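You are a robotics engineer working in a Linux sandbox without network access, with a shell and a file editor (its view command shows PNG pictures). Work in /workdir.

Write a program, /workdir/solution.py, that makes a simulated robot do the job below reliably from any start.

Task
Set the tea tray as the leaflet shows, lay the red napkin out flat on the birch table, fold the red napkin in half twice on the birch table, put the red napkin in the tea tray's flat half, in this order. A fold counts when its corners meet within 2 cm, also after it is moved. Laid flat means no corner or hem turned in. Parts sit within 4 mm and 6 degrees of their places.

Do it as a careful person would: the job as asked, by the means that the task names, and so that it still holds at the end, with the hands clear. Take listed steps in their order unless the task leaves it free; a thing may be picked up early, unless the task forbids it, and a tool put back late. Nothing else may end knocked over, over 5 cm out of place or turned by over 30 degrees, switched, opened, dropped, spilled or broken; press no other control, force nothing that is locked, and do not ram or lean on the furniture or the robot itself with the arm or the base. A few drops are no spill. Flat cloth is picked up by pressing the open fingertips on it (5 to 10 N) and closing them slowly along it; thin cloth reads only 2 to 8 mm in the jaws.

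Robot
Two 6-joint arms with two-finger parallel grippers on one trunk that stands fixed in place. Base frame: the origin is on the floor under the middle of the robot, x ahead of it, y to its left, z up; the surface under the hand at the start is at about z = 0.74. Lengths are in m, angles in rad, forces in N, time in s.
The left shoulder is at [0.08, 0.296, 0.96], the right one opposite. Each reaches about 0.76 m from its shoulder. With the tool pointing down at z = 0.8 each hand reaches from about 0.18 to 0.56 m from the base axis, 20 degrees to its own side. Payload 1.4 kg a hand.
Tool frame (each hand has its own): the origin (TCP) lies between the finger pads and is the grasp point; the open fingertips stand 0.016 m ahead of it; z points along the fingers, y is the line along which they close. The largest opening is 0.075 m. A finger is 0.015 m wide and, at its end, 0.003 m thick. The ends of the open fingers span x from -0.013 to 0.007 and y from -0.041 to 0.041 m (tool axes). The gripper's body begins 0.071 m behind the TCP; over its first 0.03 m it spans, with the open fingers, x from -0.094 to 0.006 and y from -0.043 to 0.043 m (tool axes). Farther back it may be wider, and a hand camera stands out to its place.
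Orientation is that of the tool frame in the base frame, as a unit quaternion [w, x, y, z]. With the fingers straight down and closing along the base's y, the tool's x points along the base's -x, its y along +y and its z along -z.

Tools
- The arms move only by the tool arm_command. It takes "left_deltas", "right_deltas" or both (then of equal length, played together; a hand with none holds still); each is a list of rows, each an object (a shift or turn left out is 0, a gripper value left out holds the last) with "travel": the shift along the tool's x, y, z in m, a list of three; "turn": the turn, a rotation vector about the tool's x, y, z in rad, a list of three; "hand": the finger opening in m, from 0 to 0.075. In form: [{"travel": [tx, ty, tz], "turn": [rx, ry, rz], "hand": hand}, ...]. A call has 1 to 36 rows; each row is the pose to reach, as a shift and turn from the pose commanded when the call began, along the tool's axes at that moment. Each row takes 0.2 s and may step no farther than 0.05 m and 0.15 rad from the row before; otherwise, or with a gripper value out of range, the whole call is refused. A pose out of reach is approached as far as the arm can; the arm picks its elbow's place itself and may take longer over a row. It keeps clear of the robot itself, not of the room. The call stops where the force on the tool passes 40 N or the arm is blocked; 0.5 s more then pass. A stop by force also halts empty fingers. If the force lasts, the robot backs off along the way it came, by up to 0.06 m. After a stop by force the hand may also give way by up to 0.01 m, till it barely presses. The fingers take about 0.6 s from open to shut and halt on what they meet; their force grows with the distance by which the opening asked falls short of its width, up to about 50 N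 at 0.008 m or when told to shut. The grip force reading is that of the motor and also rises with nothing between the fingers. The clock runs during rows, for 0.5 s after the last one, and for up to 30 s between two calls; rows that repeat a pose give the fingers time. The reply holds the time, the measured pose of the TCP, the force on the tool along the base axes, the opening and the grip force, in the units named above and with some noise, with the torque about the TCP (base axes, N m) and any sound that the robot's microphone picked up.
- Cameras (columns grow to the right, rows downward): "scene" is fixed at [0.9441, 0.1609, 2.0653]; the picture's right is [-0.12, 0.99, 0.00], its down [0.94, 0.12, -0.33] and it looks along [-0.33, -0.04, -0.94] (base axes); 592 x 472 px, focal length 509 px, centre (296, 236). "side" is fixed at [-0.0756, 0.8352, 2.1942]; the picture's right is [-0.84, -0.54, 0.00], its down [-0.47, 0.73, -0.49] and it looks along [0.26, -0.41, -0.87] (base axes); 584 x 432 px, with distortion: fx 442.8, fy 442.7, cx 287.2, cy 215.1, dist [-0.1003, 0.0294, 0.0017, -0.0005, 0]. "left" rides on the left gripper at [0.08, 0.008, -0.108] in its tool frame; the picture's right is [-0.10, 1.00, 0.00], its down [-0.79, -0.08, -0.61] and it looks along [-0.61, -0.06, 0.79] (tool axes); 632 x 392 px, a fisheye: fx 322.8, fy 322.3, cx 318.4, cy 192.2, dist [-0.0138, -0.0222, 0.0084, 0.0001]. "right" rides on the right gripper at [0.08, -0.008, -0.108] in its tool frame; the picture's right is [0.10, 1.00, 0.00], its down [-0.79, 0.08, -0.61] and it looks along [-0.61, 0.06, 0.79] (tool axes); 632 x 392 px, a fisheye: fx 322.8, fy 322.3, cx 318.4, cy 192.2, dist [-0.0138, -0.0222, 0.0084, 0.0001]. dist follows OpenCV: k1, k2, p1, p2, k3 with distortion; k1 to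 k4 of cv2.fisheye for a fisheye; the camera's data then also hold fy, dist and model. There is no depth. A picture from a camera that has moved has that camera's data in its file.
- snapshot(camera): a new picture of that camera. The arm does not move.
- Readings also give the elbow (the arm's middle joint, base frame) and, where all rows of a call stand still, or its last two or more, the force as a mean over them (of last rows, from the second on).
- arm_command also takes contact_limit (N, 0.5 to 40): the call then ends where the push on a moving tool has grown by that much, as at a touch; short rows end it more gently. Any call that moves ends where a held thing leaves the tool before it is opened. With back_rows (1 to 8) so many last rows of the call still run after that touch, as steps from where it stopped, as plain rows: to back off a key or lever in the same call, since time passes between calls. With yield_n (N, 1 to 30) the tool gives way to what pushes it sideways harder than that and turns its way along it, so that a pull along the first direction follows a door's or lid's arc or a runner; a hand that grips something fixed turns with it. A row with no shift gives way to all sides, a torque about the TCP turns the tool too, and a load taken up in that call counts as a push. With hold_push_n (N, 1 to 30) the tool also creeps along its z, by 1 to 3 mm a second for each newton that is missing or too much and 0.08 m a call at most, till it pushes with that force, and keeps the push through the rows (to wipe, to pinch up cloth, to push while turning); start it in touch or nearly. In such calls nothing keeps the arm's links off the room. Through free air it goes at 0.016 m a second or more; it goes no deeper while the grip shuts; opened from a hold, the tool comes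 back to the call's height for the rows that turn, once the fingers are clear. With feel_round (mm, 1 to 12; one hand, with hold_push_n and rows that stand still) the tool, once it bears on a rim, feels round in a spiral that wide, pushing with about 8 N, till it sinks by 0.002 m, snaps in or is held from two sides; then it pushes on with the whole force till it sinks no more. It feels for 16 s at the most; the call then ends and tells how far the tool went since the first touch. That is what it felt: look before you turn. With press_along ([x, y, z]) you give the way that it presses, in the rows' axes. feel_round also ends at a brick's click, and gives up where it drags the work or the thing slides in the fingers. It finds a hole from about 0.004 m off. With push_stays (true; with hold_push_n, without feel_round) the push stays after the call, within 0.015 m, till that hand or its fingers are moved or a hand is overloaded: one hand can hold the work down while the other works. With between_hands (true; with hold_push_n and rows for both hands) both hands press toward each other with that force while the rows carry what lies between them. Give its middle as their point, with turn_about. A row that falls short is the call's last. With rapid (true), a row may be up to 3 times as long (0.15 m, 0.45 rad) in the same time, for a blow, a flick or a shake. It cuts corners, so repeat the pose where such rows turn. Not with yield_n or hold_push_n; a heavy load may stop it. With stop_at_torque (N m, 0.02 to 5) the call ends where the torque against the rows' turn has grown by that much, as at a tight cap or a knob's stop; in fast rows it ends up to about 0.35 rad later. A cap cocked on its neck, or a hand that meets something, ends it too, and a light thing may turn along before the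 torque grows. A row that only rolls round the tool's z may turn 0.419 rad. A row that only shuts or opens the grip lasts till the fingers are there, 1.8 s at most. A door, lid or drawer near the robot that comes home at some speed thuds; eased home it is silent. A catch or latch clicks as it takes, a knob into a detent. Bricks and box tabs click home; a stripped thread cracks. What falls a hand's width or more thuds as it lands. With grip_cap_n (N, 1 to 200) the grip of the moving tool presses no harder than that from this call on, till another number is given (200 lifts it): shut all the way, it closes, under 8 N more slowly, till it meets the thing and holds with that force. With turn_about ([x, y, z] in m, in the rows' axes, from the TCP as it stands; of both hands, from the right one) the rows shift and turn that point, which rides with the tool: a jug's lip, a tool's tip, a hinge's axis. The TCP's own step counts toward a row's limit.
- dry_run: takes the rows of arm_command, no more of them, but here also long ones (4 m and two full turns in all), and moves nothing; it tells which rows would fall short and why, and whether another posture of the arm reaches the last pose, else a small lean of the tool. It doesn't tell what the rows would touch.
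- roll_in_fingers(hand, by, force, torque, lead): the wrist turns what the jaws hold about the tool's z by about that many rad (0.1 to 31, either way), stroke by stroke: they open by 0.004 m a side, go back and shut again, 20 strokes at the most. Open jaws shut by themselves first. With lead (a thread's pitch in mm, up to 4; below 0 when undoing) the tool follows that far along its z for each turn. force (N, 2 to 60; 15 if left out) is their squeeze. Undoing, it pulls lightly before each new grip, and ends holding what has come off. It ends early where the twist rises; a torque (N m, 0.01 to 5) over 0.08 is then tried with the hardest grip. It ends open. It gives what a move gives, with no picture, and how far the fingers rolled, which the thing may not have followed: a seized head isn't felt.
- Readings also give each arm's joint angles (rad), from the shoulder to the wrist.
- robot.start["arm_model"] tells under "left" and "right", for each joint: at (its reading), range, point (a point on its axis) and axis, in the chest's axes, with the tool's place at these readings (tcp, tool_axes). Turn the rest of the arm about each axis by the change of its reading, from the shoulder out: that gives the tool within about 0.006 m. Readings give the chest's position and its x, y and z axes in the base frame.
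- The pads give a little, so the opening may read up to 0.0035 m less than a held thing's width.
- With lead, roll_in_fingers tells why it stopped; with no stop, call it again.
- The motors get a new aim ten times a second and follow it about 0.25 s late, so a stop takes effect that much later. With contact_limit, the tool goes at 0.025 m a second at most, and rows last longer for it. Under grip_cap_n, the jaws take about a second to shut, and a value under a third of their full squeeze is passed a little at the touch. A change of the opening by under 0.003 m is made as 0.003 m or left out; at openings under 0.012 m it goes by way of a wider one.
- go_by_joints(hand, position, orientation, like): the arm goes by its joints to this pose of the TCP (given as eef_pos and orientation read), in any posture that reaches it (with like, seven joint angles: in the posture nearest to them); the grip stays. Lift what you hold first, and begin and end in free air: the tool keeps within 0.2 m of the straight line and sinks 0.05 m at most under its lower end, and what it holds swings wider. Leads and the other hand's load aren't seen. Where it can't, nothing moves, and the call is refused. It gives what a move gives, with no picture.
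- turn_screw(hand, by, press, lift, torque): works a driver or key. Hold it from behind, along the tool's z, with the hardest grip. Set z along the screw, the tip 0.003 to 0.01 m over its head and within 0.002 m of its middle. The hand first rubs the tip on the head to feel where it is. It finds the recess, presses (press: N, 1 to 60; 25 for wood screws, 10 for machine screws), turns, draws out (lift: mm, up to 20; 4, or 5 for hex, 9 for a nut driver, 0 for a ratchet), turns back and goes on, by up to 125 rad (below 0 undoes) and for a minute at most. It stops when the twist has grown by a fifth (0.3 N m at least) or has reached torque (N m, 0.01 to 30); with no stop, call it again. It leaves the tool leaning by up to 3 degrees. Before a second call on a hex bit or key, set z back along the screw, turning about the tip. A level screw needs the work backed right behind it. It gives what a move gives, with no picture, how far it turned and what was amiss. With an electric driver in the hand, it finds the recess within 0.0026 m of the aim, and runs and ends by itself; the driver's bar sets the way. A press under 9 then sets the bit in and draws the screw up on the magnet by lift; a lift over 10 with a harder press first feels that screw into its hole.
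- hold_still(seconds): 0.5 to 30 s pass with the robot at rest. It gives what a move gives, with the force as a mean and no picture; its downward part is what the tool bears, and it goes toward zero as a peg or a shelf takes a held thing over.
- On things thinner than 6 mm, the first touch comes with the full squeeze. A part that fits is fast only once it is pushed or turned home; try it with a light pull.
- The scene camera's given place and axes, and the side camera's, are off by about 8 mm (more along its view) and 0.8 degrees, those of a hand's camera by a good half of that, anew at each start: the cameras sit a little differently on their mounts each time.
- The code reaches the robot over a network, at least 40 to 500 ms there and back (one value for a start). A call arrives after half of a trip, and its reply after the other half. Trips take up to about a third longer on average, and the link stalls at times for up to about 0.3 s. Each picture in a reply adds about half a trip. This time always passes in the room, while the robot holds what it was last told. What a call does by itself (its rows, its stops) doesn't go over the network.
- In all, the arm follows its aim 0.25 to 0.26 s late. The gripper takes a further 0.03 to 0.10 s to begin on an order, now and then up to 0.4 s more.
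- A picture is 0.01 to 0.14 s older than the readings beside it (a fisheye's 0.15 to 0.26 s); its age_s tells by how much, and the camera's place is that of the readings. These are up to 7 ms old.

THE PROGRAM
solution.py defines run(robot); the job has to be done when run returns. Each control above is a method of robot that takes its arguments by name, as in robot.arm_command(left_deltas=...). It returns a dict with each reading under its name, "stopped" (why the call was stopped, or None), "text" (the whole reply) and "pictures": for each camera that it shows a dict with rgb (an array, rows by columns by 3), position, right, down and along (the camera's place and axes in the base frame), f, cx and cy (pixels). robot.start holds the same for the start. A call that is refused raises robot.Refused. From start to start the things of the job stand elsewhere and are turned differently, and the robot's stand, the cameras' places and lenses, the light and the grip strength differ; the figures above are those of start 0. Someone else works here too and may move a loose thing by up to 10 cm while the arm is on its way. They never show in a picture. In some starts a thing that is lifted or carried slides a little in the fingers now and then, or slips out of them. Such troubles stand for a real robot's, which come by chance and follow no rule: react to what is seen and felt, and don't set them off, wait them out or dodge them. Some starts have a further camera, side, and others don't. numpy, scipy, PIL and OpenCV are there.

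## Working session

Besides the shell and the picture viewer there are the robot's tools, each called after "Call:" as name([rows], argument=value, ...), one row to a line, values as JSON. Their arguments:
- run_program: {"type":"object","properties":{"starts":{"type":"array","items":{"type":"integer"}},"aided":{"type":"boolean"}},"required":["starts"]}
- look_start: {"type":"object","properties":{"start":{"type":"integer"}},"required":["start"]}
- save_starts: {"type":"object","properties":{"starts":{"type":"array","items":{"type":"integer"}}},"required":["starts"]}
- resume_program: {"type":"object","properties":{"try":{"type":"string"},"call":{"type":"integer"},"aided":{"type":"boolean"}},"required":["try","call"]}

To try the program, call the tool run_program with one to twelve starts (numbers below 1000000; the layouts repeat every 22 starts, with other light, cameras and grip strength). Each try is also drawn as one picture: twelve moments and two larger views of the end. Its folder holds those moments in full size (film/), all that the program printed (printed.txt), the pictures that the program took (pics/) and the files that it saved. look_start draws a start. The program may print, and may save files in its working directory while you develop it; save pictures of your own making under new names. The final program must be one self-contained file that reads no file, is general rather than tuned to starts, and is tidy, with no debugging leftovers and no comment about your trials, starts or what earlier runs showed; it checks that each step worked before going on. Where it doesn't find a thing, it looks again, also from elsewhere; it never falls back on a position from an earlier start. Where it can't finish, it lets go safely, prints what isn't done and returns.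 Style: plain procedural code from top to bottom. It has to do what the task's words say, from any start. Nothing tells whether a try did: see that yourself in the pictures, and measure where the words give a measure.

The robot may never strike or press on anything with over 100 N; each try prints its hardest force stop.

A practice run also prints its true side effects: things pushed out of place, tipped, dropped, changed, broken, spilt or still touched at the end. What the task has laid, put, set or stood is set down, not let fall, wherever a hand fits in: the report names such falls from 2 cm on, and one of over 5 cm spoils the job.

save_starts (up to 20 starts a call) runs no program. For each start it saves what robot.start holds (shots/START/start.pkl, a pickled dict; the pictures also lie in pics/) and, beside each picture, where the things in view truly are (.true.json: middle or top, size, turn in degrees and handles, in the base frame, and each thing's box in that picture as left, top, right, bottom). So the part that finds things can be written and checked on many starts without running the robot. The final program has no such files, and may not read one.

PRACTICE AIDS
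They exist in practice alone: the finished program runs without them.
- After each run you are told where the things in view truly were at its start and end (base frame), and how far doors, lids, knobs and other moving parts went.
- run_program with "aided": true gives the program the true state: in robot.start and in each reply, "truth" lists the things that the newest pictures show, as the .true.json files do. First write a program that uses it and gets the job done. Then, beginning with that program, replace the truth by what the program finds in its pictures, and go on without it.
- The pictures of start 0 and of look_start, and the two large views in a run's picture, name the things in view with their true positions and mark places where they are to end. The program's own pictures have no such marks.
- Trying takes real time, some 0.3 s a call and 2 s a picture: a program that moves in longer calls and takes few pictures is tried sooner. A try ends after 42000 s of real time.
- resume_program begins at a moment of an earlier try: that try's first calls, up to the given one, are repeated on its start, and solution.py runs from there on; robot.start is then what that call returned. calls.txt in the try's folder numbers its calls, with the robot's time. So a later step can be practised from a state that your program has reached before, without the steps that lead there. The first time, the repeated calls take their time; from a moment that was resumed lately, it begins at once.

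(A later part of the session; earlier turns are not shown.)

```bash
cd /workdir && wc -l src/*.py exp/*.py
```

```text
   281 src/a_base.py
   272 src/b_vision.py
   249 src/c_room.py
   595 src/d_parts.py
    91 src/e_cloth.py
   144 src/f_hands.py
    80 exp/base.py
     4 exp/c1.py
    21 exp/c2.py
    22 exp/c3.py
    19 exp/c4.py
    12 exp/c5.py
    15 exp/c6.py
   113 exp/cx.py
    20 exp/e1.py
    27 exp/e2.py
    31 exp/e3.py
    27 exp/e4.py
    38 exp/p1.py
     8 exp/p2.py
    10 exp/s1.py
  2079 total
```

```bash
cd /workdir && cat src/a_base.py
```

```text
"""Set the tea tray, lay the napkin flat, fold it twice and put it in the tray.

Poses are 4 x 4 matrices in the base frame; lengths are in metres and angles in radians.
The dict `w` holds all that the program knows about the robot and the room.
"""
from itertools import product

import cv2
import numpy as np
from scipy.optimize import least_squares
from scipy.spatial.transform import Rotation

HANDS = ("left", "right")
JOINTS = [0, 1, 3, 4, 5, 6]            # the readings list a seventh joint, which is rigid
TABLE_Z = 0.74
OPEN = 0.075
TIP = 0.016                            # the fingertips stand this far ahead of the TCP
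UP = np.array([0.0, 0.0, 1.0])
DEG = np.pi / 180


# ---------------------------------------------------------------- geometry

def unit(v):
    v = np.asarray(v, float)
    return v / np.maximum(np.linalg.norm(v, axis=-1, keepdims=True), 1e-12)


def rot(v):
    """Rotation matrix of a rotation vector."""
    x, y, z = v
    angle = np.sqrt(x * x + y * y + z * z) + 1e-12
    k = np.array([[0, -z, y], [z, 0, -x], [-y, x, 0]]) / angle
    return np.eye(3) + np.sin(angle) * k + (1 - np.cos(angle)) * k @ k


def rotvec(matrix):
    return Rotation.from_matrix(matrix).as_rotvec()


def pose(position=(0, 0, 0), turn=np.eye(3)):
    matrix = np.eye(4)
    matrix[:3, :3], matrix[:3, 3] = turn, position
    return matrix


def small_motion(x):
    return pose(x[:3], rot(x[3:6]))


def on_table(place):
    """Pose of a thing that lies on the table at (x, y, yaw)."""
    return pose((place[0], place[1], TABLE_Z), rot((0, 0, place[2])))


def inverse(matrix):
    return pose(-matrix[:3, :3].T @ matrix[:3, 3], matrix[:3, :3].T)


def apply(matrix, points):
    return np.asarray(points, float) @ matrix[:3, :3].T + matrix[:3, 3]


def shifted(matrix, by):
    return pose(matrix[:3, 3] + by, matrix[:3, :3])


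def tool(azimuth, lean):
    """Tool axes: level fingers that point down, leaned by `lean` toward `azimuth`."""
    return rot((0, 0, azimuth)) @ rot((0, -lean, 0)) @ np.diag([-1.0, 1.0, -1.0])


def between(a, b, share):
    turn = rot(share * rotvec(b[:3, :3] @ a[:3, :3].T))
    return pose(a[:3, 3] + share * (b[:3, 3] - a[:3, 3]), turn @ a[:3, :3])


def apart(a, b):
    """Distance and angle between two poses."""
    return np.linalg.norm(a[:3, 3] - b[:3, 3]), np.linalg.norm(rotvec(a[:3, :3] @ b[:3, :3].T))


# ---------------------------------------------------------------- the arms' kinematics

def forward(arm, q):
    """Tool pose and the joints' places for joint angles q."""
    turn, shift, places = np.eye(3), np.zeros(3), []
    for point, axis, angle in zip(arm["points"], arm["axes"], q - arm["at"]):
        places.append(turn @ point + shift)
        step = rot(turn @ axis * angle)
        turn, shift = step @ turn, step @ (shift - places[-1]) + places[-1]
    return pose(shift, turn) @ arm["tool"], np.array(places)


def make_arm(start, hand):
    """Link lengths and joint directions, from the model that the robot gives of itself."""
    model, chest = start["arm_model"][hand], np.array(start["chest position"])
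    arm = {"points": np.array(model["point"])[JOINTS] + chest, "axes": unit(np.array(model["axis"])[JOINTS]),
           "at": np.array(model["at"])[JOINTS], "range": np.array(model["range"])[JOINTS],
           "tool": pose(model["tcp"] + chest, Rotation.from_matrix(np.transpose(model["tool_axes"])).as_matrix())}
    square = np.array([0, 0, np.pi / 2, 0, np.pi / 2, 0])
    tip, places = forward(arm, square)
    axes = [rotvec(forward(arm, square + step)[0][:3, :3] @ tip[:3, :3].T) for step in np.eye(6)]
    wrist = np.array([places[4, 0], places[0, 1], places[5, 2]])
    fore = places[3] - places[2]
    arm.update(base=places[0], shoulder=places[1] - places[0], upper=places[2, 2] - places[1, 2],
               fore=np.hypot(fore[0], fore[2]), crank=np.arctan2(fore[2], fore[0]), link=wrist[0] - places[3, 0],
               wrist=apply(inverse(tip), wrist), signs=np.sign([axes[0][2], axes[4][2], axes[5][0]]))
    return arm


def solve_joints(arm, target):
    """Joint angles for a tool pose, or for each of many. Out of reach, the elbow's bend comes out below zero."""
    wrist = np.moveaxis(target[..., :3, :3] @ arm["wrist"] + target[..., :3, 3] - arm["base"], -1, 0)
    swing = np.arctan2(wrist[1], wrist[0])
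    x, y, z = np.moveaxis(target[..., :3, 1:3], (-2, -1), (0, 1))
    x, y = np.cos(swing) * x + np.sin(swing) * y, np.cos(swing) * y - np.sin(swing) * x
    pitch, yaw = np.arctan2(-z[1], x[1]), np.arcsin(np.clip(y[1], -1, 1))
    roll = np.arctan2(np.sin(pitch) * x[0] + np.cos(pitch) * z[0],
                      np.cos(yaw) * y[0] - np.sin(yaw) * (np.cos(pitch) * x[0] - np.sin(pitch) * z[0]))
    out = np.hypot(wrist[0], wrist[1]) - arm["shoulder"][0] - arm["link"] * np.cos(pitch)
    high = wrist[2] - arm["shoulder"][2] + arm["link"] * np.sin(pitch)
    cosine = (out ** 2 + high ** 2 - arm["upper"] ** 2 - arm["fore"] ** 2) / (2 * arm["upper"] * arm["fore"])
    bend = np.arccos(np.clip(cosine, -1, 1))
    lift = np.arctan2(out, high) - np.arctan2(arm["fore"] * np.sin(bend), arm["upper"] + arm["fore"] * np.cos(bend))
    elbow = bend + arm["crank"]
    return np.stack([arm["signs"][0] * swing, lift, elbow - np.maximum(cosine - 1, 0), pitch - lift - elbow + np.pi / 2,
                     np.pi / 2 + arm["signs"][1] * yaw, arm["signs"][2] * roll], -1)


# Per arm: joint offsets (6), sag of the three lifting joints (3), the base's seat (6), the camera's seat (6).
ARM_SIGMA = np.r_[[0.05] * 6, [0.04] * 3, [0.006] * 3, [0.012] * 3, 0.0035, 0.0035, 0.006, [0.006] * 3]


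def base_seat(arm, errors):
    return pose(arm["base"]) @ small_motion(errors[9:15]) @ pose(-arm["base"])


def correction(arm, errors, q):
    """The motion that takes the tool from where it is read to where it is."""
    read, places = forward(arm, q)
    levers = np.linalg.norm(apply(read, (-0.04, 0, -0.15))[:2] - places[1:4, :2], axis=1) - (0.3, 0.3, 0.06)
    offsets = errors[:6] + np.r_[0, errors[6:9] * levers * 3, 0, 0]
    return base_seat(arm, errors) @ forward(arm, q + offsets)[0] @ inverse(read)


def best_correction(w, hand, q):
    """The same, with what the hand's last picture added."""
    return w["local"][hand] @ correction(w["arms"][hand], w["errors"][hand], q)


def as_read(w, hand, target):
    """The pose that the arm will read when its tool truly is at `target`."""
    read = target
    for _ in range(3):
        read = inverse(best_correction(w, hand, solve_joints(w["arms"][hand], read))) @ target
    return read


def joint_room(w, hand, target):
    """How far the arm is from being stretched out and its joints from their ends (below 0: out of reach)."""
    arm, errors = w["arms"][hand], w["errors"][hand]
    q = solve_joints(arm, inverse(base_seat(arm, errors)) @ target)
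    bend = q[..., 2] - arm["crank"] - max(errors[2], 0)
    ends = np.minimum(q - errors[:6] - arm["range"][:, 0], arm["range"][:, 1] - q + errors[:6]).min(-1)
    return np.minimum(ends, 0.98 - np.cos(np.maximum(bend, 0)) + np.minimum(bend, 0))


def joints_now(w, hand):
    return np.array(w["reading"][hand + "_joint angles"])[JOINTS]


def read_pose(w, hand):
    s, x, y, z = w["reading"][hand + "_orientation"]
    return pose(w["reading"][hand + "_eef_pos"], Rotation.from_quat([x, y, z, s]).as_matrix())


def hand_pose(w, hand):
    return best_correction(w, hand, joints_now(w, hand)) @ read_pose(w, hand)


def opening(w, hand):
    return w["reading"][hand + "_width"]


# ---------------------------------------------------------------- moving

def play(w, paths, grips=None, **options):
    """Run rows of tool poses, one list per hand; `grips` holds an opening, or one per row. True if all ran."""
    count = max(len(path) for path in paths.values())
    for first in range(0, count, 36):
        rows = {}
        for hand, path in paths.items():
            rows[hand + "_deltas"] = []
            origin = inverse(w["commanded"][hand])
            for index in range(first, min(first + 36, count)):
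                w["commanded"][hand] = as_read(w, hand, path[min(index, len(path) - 1)])
                step = origin @ w["commanded"][hand]
                row = {"travel": step[:3, 3].tolist(), "turn": rotvec(step[:3, :3]).tolist()}
                if grips and hand in grips:
                    row["hand"] = float(np.clip(np.broadcast_to(grips[hand], count)[index], 0, OPEN))
                rows[hand + "_deltas"].append(row)
        w["reading"] = w["robot"].arm_command(**rows, **options)
        cut_short = bool(w["reading"]["stopped"]) or "out of reach" in w["reading"]["text"]
        if cut_short or "hold_push_n" in options:
            for hand in paths:
                w["commanded"][hand] = read_pose(w, hand)
        if cut_short:
            return False
    return True


def aim(w, hand):
    """Where the tool has been told to be."""
    commanded = w["commanded"][hand]
    return best_correction(w, hand, solve_joints(w["arms"][hand], commanded)) @ commanded


def rows_along(routes, speed):
    """Rows that lead each hand through its list of poses, in step, with a soft start and end."""
    legs = [max(max(apart(a, b)[0] / speed, apart(a, b)[1] / min(0.6, 5 * speed)) for a, b in pairs) + 1e-6
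            for pairs in zip(*[zip(route, route[1:]) for route in routes.values()])]
    marks = np.r_[0, np.cumsum(legs)]
    count = int(np.ceil(marks[-1] / 0.2))
    pace = np.r_[0.5, np.ones(count - 1), 0.5] if count > 1 else np.ones(1)
    steps = np.interp(np.cumsum(pace) / pace.sum() * marks[-1], marks, np.arange(len(marks)))
    legs = np.minimum(steps.astype(int), len(legs) - 1)
    return {hand: [between(route[leg], route[leg + 1], step - leg) for step, leg in zip(steps, legs)]
            for hand, route in routes.items()}


def move_hands(w, routes, speed=0.2, grips=None, rest=0, **options):
    """Move one or both hands through their lists of poses."""
    paths = rows_along({hand: [aim(w, hand)] + list(route) for hand, route in routes.items()}, speed)
    return play(w, {hand: path + path[-1:] * rest for hand, path in paths.items()}, grips, **options)


def move(w, hand, *route, speed=0.2, grip=None, rest=0, **options):
    return move_hands(w, {hand: route}, speed, None if grip is None else {hand: grip}, rest, **options)


def come_to_rest(w):
    """Wait till the soft joints have stopped creeping."""
    for _ in range(5):
        before = [read_pose(w, hand) for hand in HANDS]
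        w["reading"] = w["robot"].hold_still(seconds=0.5)
        if max(apart(a, read_pose(w, hand))[0] for a, hand in zip(before, HANDS)) < 0.0003:
            break


def sink_to(w, hand, target, **options):
    """Go down to a pose and rest there. Friction leaves the joints off their aim, by the same amount after each
    such descent, so from here on the reading is taken for the aim."""
    done = move(w, hand, target, speed=0.04, **options)
    come_to_rest(w)
    w["commanded"][hand] = read_pose(w, hand)
    print("    sunk", np.round((hand_pose(w, hand)[:3, 3] - target[:3, 3]) * 1000, 1))  #DBG
    return done


def come_down(w, hand, target, grip=None):
    """Reach a pose in free air from above, with every joint coming from the same side as the last time."""
    aside = 0.008 * unit(np.cross(UP, target[:3, 3] - w["arms"][hand]["base"]))
    move(w, hand, shifted(target, 0.012 * UP + aside), shifted(target, 0.012 * UP), speed=0.06, grip=grip)
    return sink_to(w, hand, target)


def set_grip(w, hand, width, rows=2, **options):
    return play(w, {hand: [aim(w, hand)] * rows}, {hand: width}, **options)


def make_world(robot):
    w = {"robot": robot, "reading": robot.start, "arms": {hand: make_arm(robot.start, hand) for hand in HANDS},
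         "errors": {hand: np.zeros(len(ARM_SIGMA)) for hand in HANDS},
         "local": {hand: np.eye(4) for hand in HANDS}, "parts": {}, "set": [], "held": {},
         "fixed": [name for name in robot.start["pictures"] if name not in HANDS]}
    w["errors"].update({name: np.zeros(6) for name in w["fixed"]})
    w["commanded"] = {hand: read_pose(w, hand) for hand in HANDS}
    w["mounts"] = {hand: inverse(read_pose(w, hand)) @ stated_pose(robot.start["pictures"][hand]) for hand in HANDS}
    return w
```

```bash
cd /workdir && cat src/f_hands.py
```

```text
# ---------------------------------------------------------------- planning moves with cloth

PINCH = 0.055                              # the opening from which a pleat is taken up


def fingertips(spot, azimuth, lean, level=0.0):
    """The tool's pose when its fingertips are `level` over a spot of the table."""
    axes = tool(azimuth, lean)
    return pose((spot[0], spot[1], TABLE_Z + level) - axes @ (np.clip(0.04 * lean, -0.006, 0.007), 0, TIP), axes)


AZIMUTHS = np.arange(36) * 10 * DEG
LEANS = np.array([-20, -10, 0, 10, 20, 30, 40, 48]) * DEG
BODY_POINTS = np.vstack([HAND_POINTS[HAND_POINTS[:, 2] < -0.02], box_corners((-0.08, -0.005), (-0.035, 0.035), (-0.2,))])


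def pose_marks(w, hand, frames):
    """Marks for tool poses: 1 where the arm is well within its range and clear of things, below 0 where it isn't."""
    points = at_each(frames, BODY_POINTS)
    x, y, z = np.moveaxis(apply(inverse(on_table(w["places"]["table"])), points), -1, 0)
    leaflet, bench = np.max([-x, -0.18 - y, z - 0.28], 0).min(-1), np.maximum(y + TABLE[1] + 0.08, z - 0.2).min(-1)
    gaps = np.min([clearance(w, points), plate_clearance(points), leaflet, bench], 0)
    return np.minimum(np.minimum(joint_room(w, hand, frames) / 0.12, gaps / 0.012), 1)


def tool_choices(w, hand, spot, closing=0.0, level=0.0, roll=(0, 0, 0)):
    """For each turn of the fingers from a closing direction: the best pose with their tips on a spot, and its mark."""
    turns = rot(roll) @ Rotation.from_rotvec((closing + np.pi / 2 + AZIMUTHS)[:, None] * UP).as_matrix()
    frames = np.tile([fingertips((0, 0), 0, lean, -TABLE_Z) for lean in LEANS], (len(turns), 1, 1, 1))
    frames[:, :, :3] = turns[:, None] @ frames[:, :, :3]
    frames[:, :, :3, 3] += np.r_[spot, TABLE_Z + level]
    marks = pose_marks(w, hand, frames.reshape(-1, 4, 4)).reshape(len(turns), -1) - 0.3 * LEANS ** 2
    return frames[np.arange(len(turns)), marks.argmax(1)], marks.max(1)


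def reaching(w, hand, target):
    """A pose in the air, with the fingers pointed farther outward if the arm needs that."""
    tip = apply(target, UP * TIP)
    axis = unit(np.cross(tip - w["arms"][hand]["base"], UP))
    poses = np.array([pose(tip, rot(axis * pitch)) @ pose(-tip) @ target for pitch in np.arange(0, 80, 5) * DEG])
    return poses[pose_marks(w, hand, poses).argmax()]


def route_of(w, hand, start, end, trail, steps):
    """Poses from one pose to another. A step is the share of the way, a shift along `trail` and a rise."""
    return [reaching(w, hand, shifted(between(start, end, share), np.r_[ahead * trail, up])) for share, ahead, up in steps]


def route_mark(w, routes):
    """A mark for moving one or both hands through their lists of poses."""
    mark = min(pose_marks(w, hand, np.array(route)).min() for hand, route in routes.items())
    for poses in zip(*routes.values()):
        both = {hand: aim(w, hand) for hand in HANDS} | dict(zip(routes, poses))
        mark = min(mark, (arms_apart(w, both) - 0.05) / 0.04)
    return mark


def plan_carry(w, spots, closings, choices, steps, strictness, level=0.0, tip_over=0.0):
    """The best way to take cloth at `spots` (one per hand) and bring it to one of `choices`.

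    A choice is (worth, the hands' spots at the end, the cloth's turn, the direction in which it trails).
    `strictness` weighs keeping to the closing directions, and not twisting the cloth. Returns a mark and the routes.
    """
    starts, plans = {hand: tool_choices(w, hand, spots[hand], closings[hand]) for hand in spots}, []
    for worth, ends, turn, trail in choices:
        options = []
        for hand, (first, taking) in starts.items():
            roll = tip_over * np.cross(np.r_[trail, 0], UP)
            last, laying = tool_choices(w, hand, ends[hand], closings[hand] + turn, level, roll)
            faults = (strictness[0] * wrapped(AZIMUTHS[:, None], np.pi) ** 2
                      + strictness[1] * wrapped(AZIMUTHS - AZIMUTHS[:, None]) ** 2)
            marks = np.minimum(taking[:, None], laying) - faults
            best = np.argsort(-marks.max(1))
            best = [index for rank, index in enumerate(best) if np.all(abs(wrapped(AZIMUTHS[best[:rank]] - AZIMUTHS[index])) > 0.4)
                    or rank % 3 == 0][:4]
            options.append([(marks[i].max(), faults[i, marks[i].argmax()], first[i], last[marks[i].argmax()]) for i in best])
        for picks in product(*options):
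            plans.append((worth + min(pick[0] for pick in picks), worth - sum(pick[1] for pick in picks) / 2, picks, trail))
    best = (-np.inf, None)
    for hope, worth, picks, trail in sorted(plans, key=lambda plan: -plan[0])[:150]:
        if hope <= best[0]:
            break
        routes = {hand: [pick[2]] + route_of(w, hand, pick[2], pick[3], trail, steps) for hand, pick in zip(spots, picks)}
        mark = route_mark(w, routes)
        if mark > 0 and min(hope, worth + mark) > best[0]:
            best = (min(hope, worth + mark), routes)
    return best


# ---------------------------------------------------------------- handling cloth

def settle(w, hands=HANDS):
    come_to_rest(w)
    w["commanded"].update({hand: read_pose(w, hand) for hand in hands})


def press(w, hand, widths, force, slide=(0, 0)):
    """Press the fingertips on the table, and keep them so while they go through these openings and slide."""
    here = aim(w, hand)
    shares = np.r_[np.zeros(7), np.linspace(0, 1, len(widths))]
    return play(w, {hand: [shifted(here, np.r_[slide, 0] * share) for share in shares]},
                {hand: np.r_[[widths[0]] * 7, widths]}, hold_push_n=force, press_along=(-here[2, :3]).tolist(), grip_cap_n=200)


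def has_cloth(w, hand):
    return 0.0009 < opening(w, hand) < 0.02


def cloth_shift(w, hand, red, spot):
    """How far the cloth round a spot lies from where a map has it, as a hand sees it; also how well that fits."""
    xs, ys = map_axes(w)
    row, column = int((spot[0] - xs[0]) / CELL), int((spot[1] - ys[0]) / CELL)
    seen = np.pad(red_map(w, look(w, hand)), 100)[row + 60:row + 141, column + 60:column + 141]
    known = np.pad(red, 100)[row + 35:row + 166, column + 35:column + 166]
    fits = cv2.matchTemplate(known, seen, cv2.TM_CCORR) / max(1, np.abs(seen).sum())
    shifts = -grid((25 * CELL, CELL), (25 * CELL, CELL))
    best = np.argmax(fits.ravel() - np.linalg.norm(shifts, axis=1))
    return shifts[best], fits.ravel()[best]


def touch_down(w, hand, target, red, width):
    """Bring the fingertips just over the cloth at a pose, corrected by a look. True if the cloth is as on the map."""
    if not travel(w, hand, shifted(target, 0.06 * UP), grip=width):
        return False
    shift, fits = cloth_shift(w, hand, red, apply(target, UP * TIP))
    print("  cloth shift", hand, np.round(shift * 1000), round(fits, 2))  #DBG
    target = shifted(target, np.r_[shift, 0])
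    return (fits > 0.7 and sink_to(w, hand, shifted(target, 0.025 * UP))
            and move(w, hand, shifted(target, 0.006 * UP), speed=0.04))


def pinch(w, hand, target, red, force=7, width=PINCH):
    """Take up a pleat of cloth. True if there is some between the fingers."""
    if not (touch_down(w, hand, target, red, width) and press(w, hand, np.linspace(width, 0, 7), force)):
        return False
    print("  pinch", hand, opening(w, hand), np.round((hand_pose(w, hand) - target)[:3, 3] * 1000, 1))  #DBG
    return has_cloth(w, hand)


def draw_up(w, hands, by=0.06):
    move_hands(w, {hand: [reaching(w, hand, shifted(aim(w, hand), by * UP))] for hand in hands}, speed=0.1)
    settle(w, hands)
```

```bash
cd /workdir && cat exp/cx.py; cat exp/c6.py
```

```text
def tcorners(w):
    T=w['robot'].truth; tb=T['birch table']['top']
    G=on_table(w['places']['table'])@inverse(on_table(np.r_[tb[:2],0]))
    return apply(G,T['red napkin']['own_corners'])
def shot(w,tag,cams=('scene',)):
    remember(w)
    for c in cams: take(w,c)
    t=w['robot'].truth['red napkin']; c=np.array(t['own_corners'])
    print('SHOT',len(w['robot'].log)-len(cams),tag,'t',round(w['robot'].t),'open',t['lies_open'],'top',round((t['top_z']-.74)*1000),'sides',np.round(np.linalg.norm(c-np.roll(c,-1,0),axis=1)*1000),'diag',np.round(np.linalg.norm(c[:2]-c[2:],axis=1)*1000),'z',np.round((c[:,2]-.74)*1000),'w',opening(w,'left'),opening(w,'right'))
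def span(w): return np.linalg.norm(apply(hand_pose(w,'left'),UP*TIP)-apply(hand_pose(w,'right'),UP*TIP))
def describe(routes):
    return {h[0]:[tuple(int(x) for x in np.round([(bearing(r[i][:2,1])-np.pi/2)/DEG,np.arccos(-r[i][2,2])/DEG])) for i in (0,-1)] for h,r in routes.items()}
LAY=[(.1,0,.05),(.4,.1,.17),(.7,.2,.26),(1,.3,.29),(1,.225,.21),(1,.15,.135),(1,.075,.065),(1,0,.008)]
def lay_choices(w,hem_dir,inset,taut):
    out=[]
    for du,dv,yaw in grid((.02,.02),(.02,.02),(20*DEG,10*DEG)):
        F=on_table(w['places']['table'])@pose((-.4+.18+du,-.27+dv,0),rot((0,0,yaw)))
        c=apply(F,box_corners((-.15,.15),(-.15,.15),(0,))); l=apply(inverse(on_table(w['places']['table'])),c)
        free=min(l[:,0].min()+.4,-.085-l[:,1].max())
        if free<0.005: continue
        e={h:apply(F,(-.15+inset[0],s*(.15-inset[1]+taut),0))[:2] for h,s in (('left',1),('right',-1))}
        out.append((-.3*abs(yaw)-2*max(0,.02-free),e,wrapped(bearing(F[:2,1])-np.pi-hem_dir),F[:2,0]))
    return out
def tips(w,f): return np.array([apply(f(w,h),UP*TIP) for h in HANDS])
def pull_taut(w,lag=.014,most=6):
    settle(w); out=[]
    for _ in range(most):
        t=tips(w,aim); d=unit(t[0]-t[1])
        move_hands(w,{h:[shifted(aim(w,h),s*.007*d)] for h,s in (('left',1),('right',-1))},speed=.05,rest=3)
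        a,b=(np.linalg.norm(np.subtract(*tips(w,f))) for f in (aim,hand_pose)); out.append((round(a*1000),round(b*1000)))
        if a-b>lag: break
    print('  taut',out); return a
def spread(w,h,e1,e2,extra=.008,force=4):
    c=unit(aim(w,h)[:2,1]); s=(PINCH/2*abs(c@e1)+extra)*e1+(PINCH/2*abs(c@e2)+extra)*e2
    press(w,h,np.linspace(0,PINCH,5),force,s)
def lay_hem(w,red,spots,closings,inset,strict,lag=.014,force=7,shake=False,width=PINCH,tag='hang'):
    m,R=plan_carry(w,spots,closings,lay_choices(w,bearing(spots['right']-spots['left']),inset,-.01),LAY,strict)
    print('plan',round(m,2),R and describe(R))
    if not R: return False
    ok=all(pinch(w,h,R[h][0],red,force,width) for h in ('right','left'))
    if ok:
        move_hands(w,{h:R[h][1:5] for h in R},speed=.15)
        s=pull_taut(w,lag); d=unit(R['left'][-1][:3,3]-R['right'][-1][:3,3]); fw=np.cross(d,UP)
        if shake:
            for by in (-.05,.02,-.05,.02):
                P={h:aim(w,h) for h in R}; play(w,{h:[shifted(P[h],by*UP),P[h]] for h in R},rapid=True)
        shot(w,tag,('scene',))
        e=(s-np.linalg.norm(apply(R['left'][-1],UP*TIP)-apply(R['right'][-1],UP*TIP)))/2
        move_hands(w,{h:[shifted(p,k*e*d) for p in R[h][5:]] for h,k in (('left',1),('right',-1))},speed=.12,rest=1)
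        print('  end span',round(span(w),3),[has_cloth(w,h) for h in R]); settle(w)
        for h,k in (('left',1),('right',-1)): spread(w,h,k*d[:2],-fw[:2])
    else:
        for h in HANDS: set_grip(w,h,PINCH)
    draw_up(w,[h for h in HANDS if aim(w,h)[2,3]<.85] or ['left']); return ok
def stroke(w,h,red,spot,by,force=4,width=.02):
    F,m=tool_choices(w,h,spot); m=np.minimum(m,tool_choices(w,h,spot+by)[1]); t=F[m.argmax()]
    print('  stroke',h,round(m.max(),2),round(np.arccos(-t[2,2])/DEG))
    if m.max()>0 and touch_down(w,h,t,red,width):
        press(w,h,[width]*(2+int(np.linalg.norm(by)/.008)),force,by); print('  slid',np.round((hand_pose(w,h)-t)[:3,3]*1000),np.round(by*1000)); draw_up(w,[h])
def resumed(robot,path):
    w=restore(robot,path); w['reading']=robot.hold_still(seconds=.5); settle(w); return w
def hang_steps(L): return [(.1,0,.3*L),(.5,.3*L,.8*L),(1,L,L),(1,.75*L,.7*L),(1,.5*L,.45*L),(1,.25*L,.2*L),(1,0,0)]
def gaps(w):
    c=tcorners(w); return {f'{i}{j}':int(np.linalg.norm(c[i]-c[j])*1000) for i in range(4) for j in range(i)}
def mid_fold(w,red,spots,closing,choices,L,tip=45*DEG,force=7,width=PINCH,lag=.008):
    m,R=plan_carry(w,spots,{h:closing for h in spots},choices,hang_steps(L),(30,30),.008,tip)
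    print('plan',round(m,2),R and describe(R))
    if not R: return False
    ok=all(pinch(w,h,R[h][0],red,force,width) for h in sorted(R,reverse=True))
    shot(w,'pinched',('scene',)+tuple(R))
    if ok:
        move_hands(w,{h:R[h][1:4] for h in R},speed=.1,rest=3); e=np.zeros(3)
        if len(R)>1:
            d=unit(R['left'][-1][:3,3]-R['right'][-1][:3,3]); e=d*(pull_taut(w,lag)-np.linalg.norm(apply(R['left'][-1],UP*TIP)-apply(R['right'][-1],UP*TIP)))/2
        shot(w,'hang',('scene',)+tuple(R))
        move_hands(w,{h:[shifted(p,e*(1 if h=='left' else -1)) for p in R[h][4:]] for h in R},speed=.08,rest=2)
        shot(w,'laid',('scene',)+tuple(R))
    play(w,{h:[aim(w,h)]*2 for h in R},{h:.02 for h in R})
    move_hands(w,{h:[aim(w,h)@pose((0,0,-.05))] for h in R},speed=.06); settle(w)
    shot(w,'free',tuple(R)); return ok
def test_pinch(w,h,spot,closing,force=7,width=PINCH,tilt=0,slide=0,tag='try'):
    red,o=see_napkin(w)
    F,m=tool_choices(w,h,spot,closing); i=0 if m[0]>m[18] else 18; t=F[i]; c=np.r_[toward(closing),0]
    t=pose(t[:3,3],rot(np.cross(UP,c)*tilt)@t[:3,:3])
    ok=touch_down(w,h,t,red,width) and press(w,h,np.linspace(width,0,7),force,slide*c[:2]); o0=opening(w,h)
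    settle(w); move(w,h,shifted(aim(w,h),.05*UP),speed=.05,rest=3)
    print('PINCH',tag,'lean',round(np.arccos(-t[2,2])/DEG),'F',force,'open',o0,opening(w,h)); shot(w,tag,(h,'scene'))
    move(w,h,shifted(aim(w,h),-.042*UP),speed=.05); press(w,h,np.linspace(0,width,5),4,-slide*c[:2]); draw_up(w,[h])
def rect_frame(w):
    c=tcorners(w)[:,:2]; l,r=(c[0]+c[3])/2,(c[1]+c[2])/2; d=unit(l-r); fw=np.array([d[1],-d[0]])
    o=see_napkin(w)[1]; a,b=o@fw,o@d
    return lambda s,t,i=0,j=0:(np.interp(s,[0,1],[a.min(),a.max()])+i)*fw+(np.interp(t,[0,1],[b.min(),b.max()])+j)*d, bearing(fw)
def hang_steps(L,x=.05): return [(.1,0,.3*L),(.5,.3*L,.9*L),(1,L+x,L+.015),(1,.75*L+x,.72*L),(1,.5*L+x,.47*L),(1,.25*L+x,.23*L),(1,x,.01),(1,0,0)]
def arc_steps(H): return [(s,0,H*np.sin(np.pi*s)**.7) for s in (.03,.12,.25,.4,.55,.7,.82,.92)]+[(1,0,.012),(1,0,0)]
def rect_of(o):
    (cx,cy),(a,b),ang=cv2.minAreaRect(np.float32(o)); ang=wrapped((ang+(90 if b>a else 0))*DEG-np.pi/2,np.pi)+np.pi/2
    return np.array([cx,cy]),max(a,b),min(a,b),toward(ang)
def edge_fold(w,h,sign,inset=0.,H=.11,tip=45*DEG,force=7,width=PINCH,side=0):
    red,o=see_napkin(w); mid,a,b,d=rect_of(o); d=d*sign; mid=mid+side*np.array([d[1],-d[0]])*sign; print('rect',mid,a,b,d)
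    m,R=plan_carry(w,{h:mid+(a/2-inset)*d},{h:bearing(d)},[(0,{h:mid-(a/2-inset-width/2)*d},0,d)],arc_steps(H),(30,30),.012,tip)
    print('plan',round(m,2),R and describe(R))
    ok=pinch(w,h,R[h][0],red,force,width); shot(w,'pinched',('scene',h))
    move(w,h,*R[h][1:5],speed=.08,rest=2); shot(w,'top',('scene',h))
    move(w,h,*R[h][5:-1],speed=.08,rest=2); shot(w,'over',('scene',h))
    move(w,h,R[h][-1],speed=.04); set_grip(w,h,.02); move(w,h,aim(w,h)@pose((0,0,-.05)),speed=.05); settle(w); shot(w,'free',(h,))
def run_number(): return int(os.getcwd().split('/')[-1].split('_')[0])
def scrape(w,h,red,edge_pt,out,deep=.03,gap=.02,tilt=2.5*DEG,force=7,share=1.,n=7):
    """inner finger `deep` inside the edge, outer finger `gap` outside"""
    width=deep+gap; F,m=tool_choices(w,h,edge_pt+(gap-deep)/2*out,bearing(out)); t=F[0 if m[0]>m[18] else 18]; o3=np.r_[out,0]
    tp=apply(t,UP*TIP); t=pose(tp,rot(np.cross(UP,o3)*tilt))@pose(-tp)@t
    ok=touch_down(w,h,shifted(t,UP*.002),red,width) and press(w,h,np.linspace(width,0,n),force,-out*width/2*share)
    print('  scraped',ok,opening(w,h),'lean',round(np.arccos(-t[2,2])/DEG),'moved',np.round((hand_pose(w,h)-t)[:3,3]*1000)); settle(w,[h]); return ok
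def run(robot):
    w=resumed(robot,'/workdir/runs/021_start99/w_fold1.pkl'); h='right'
    red,o=see_napkin(w); mid,a,b,d=rect_of(o); d=-d; c0=tcorners(w)
    deep,gap,tilt,force,share=[(.03,.012,2.5,7,1),(.03,.012,5,7,1),(.04,.012,2.5,12,1),(.02,.012,4,7,1)][run_number()-23]; print('VAR',deep,gap,tilt,force,share)
    scrape(w,h,red,mid+a/2*d,d,deep,gap,tilt*DEG,force,share); shot(w,'pinched',('scene',h)); print(np.round((tcorners(w)-c0)*1000).astype(int).tolist())
    start=aim(w,h); move(w,h,shifted(start,np.r_[-.02*d,.06]),speed=.05,rest=2); shot(w,'up',('scene',h)); print(np.round((tcorners(w)-c0)*1000).astype(int).tolist())
    c=tcorners(w)
    if min(c[1:3,2])>.76:
        move(w,h,shifted(start,np.r_[.08*d,.04]),speed=.05,rest=2); take(w,'scene'); c=tcorners(w)
        e=(c[0]+c[3])[:2]/2+np.array([-d[1],d[0]])*-.077+.02*d
        F,m=tool_choices(w,h,e,bearing(d),.012,35*DEG*np.cross(np.r_[d,0],UP)); end=F[np.argmax(F[:,:2,1]@start[:2,1])]
        R=route_of(w,h,shifted(start,np.r_[.08*d,0]),end,d,arc_steps(.11)[1:])
        move(w,h,*R[:3],speed=.08,rest=2); shot(w,'top',('scene',h))
        move(w,h,*R[3:],speed=.08,rest=2); shot(w,'over',('scene',h))
        set_grip(w,h,.02); move(w,h,aim(w,h)@pose((0,0,-.05)),speed=.05); see_napkin(w); shot(w,'fold2'); print(gaps(w)); checkpoint(w,'fold2')
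```

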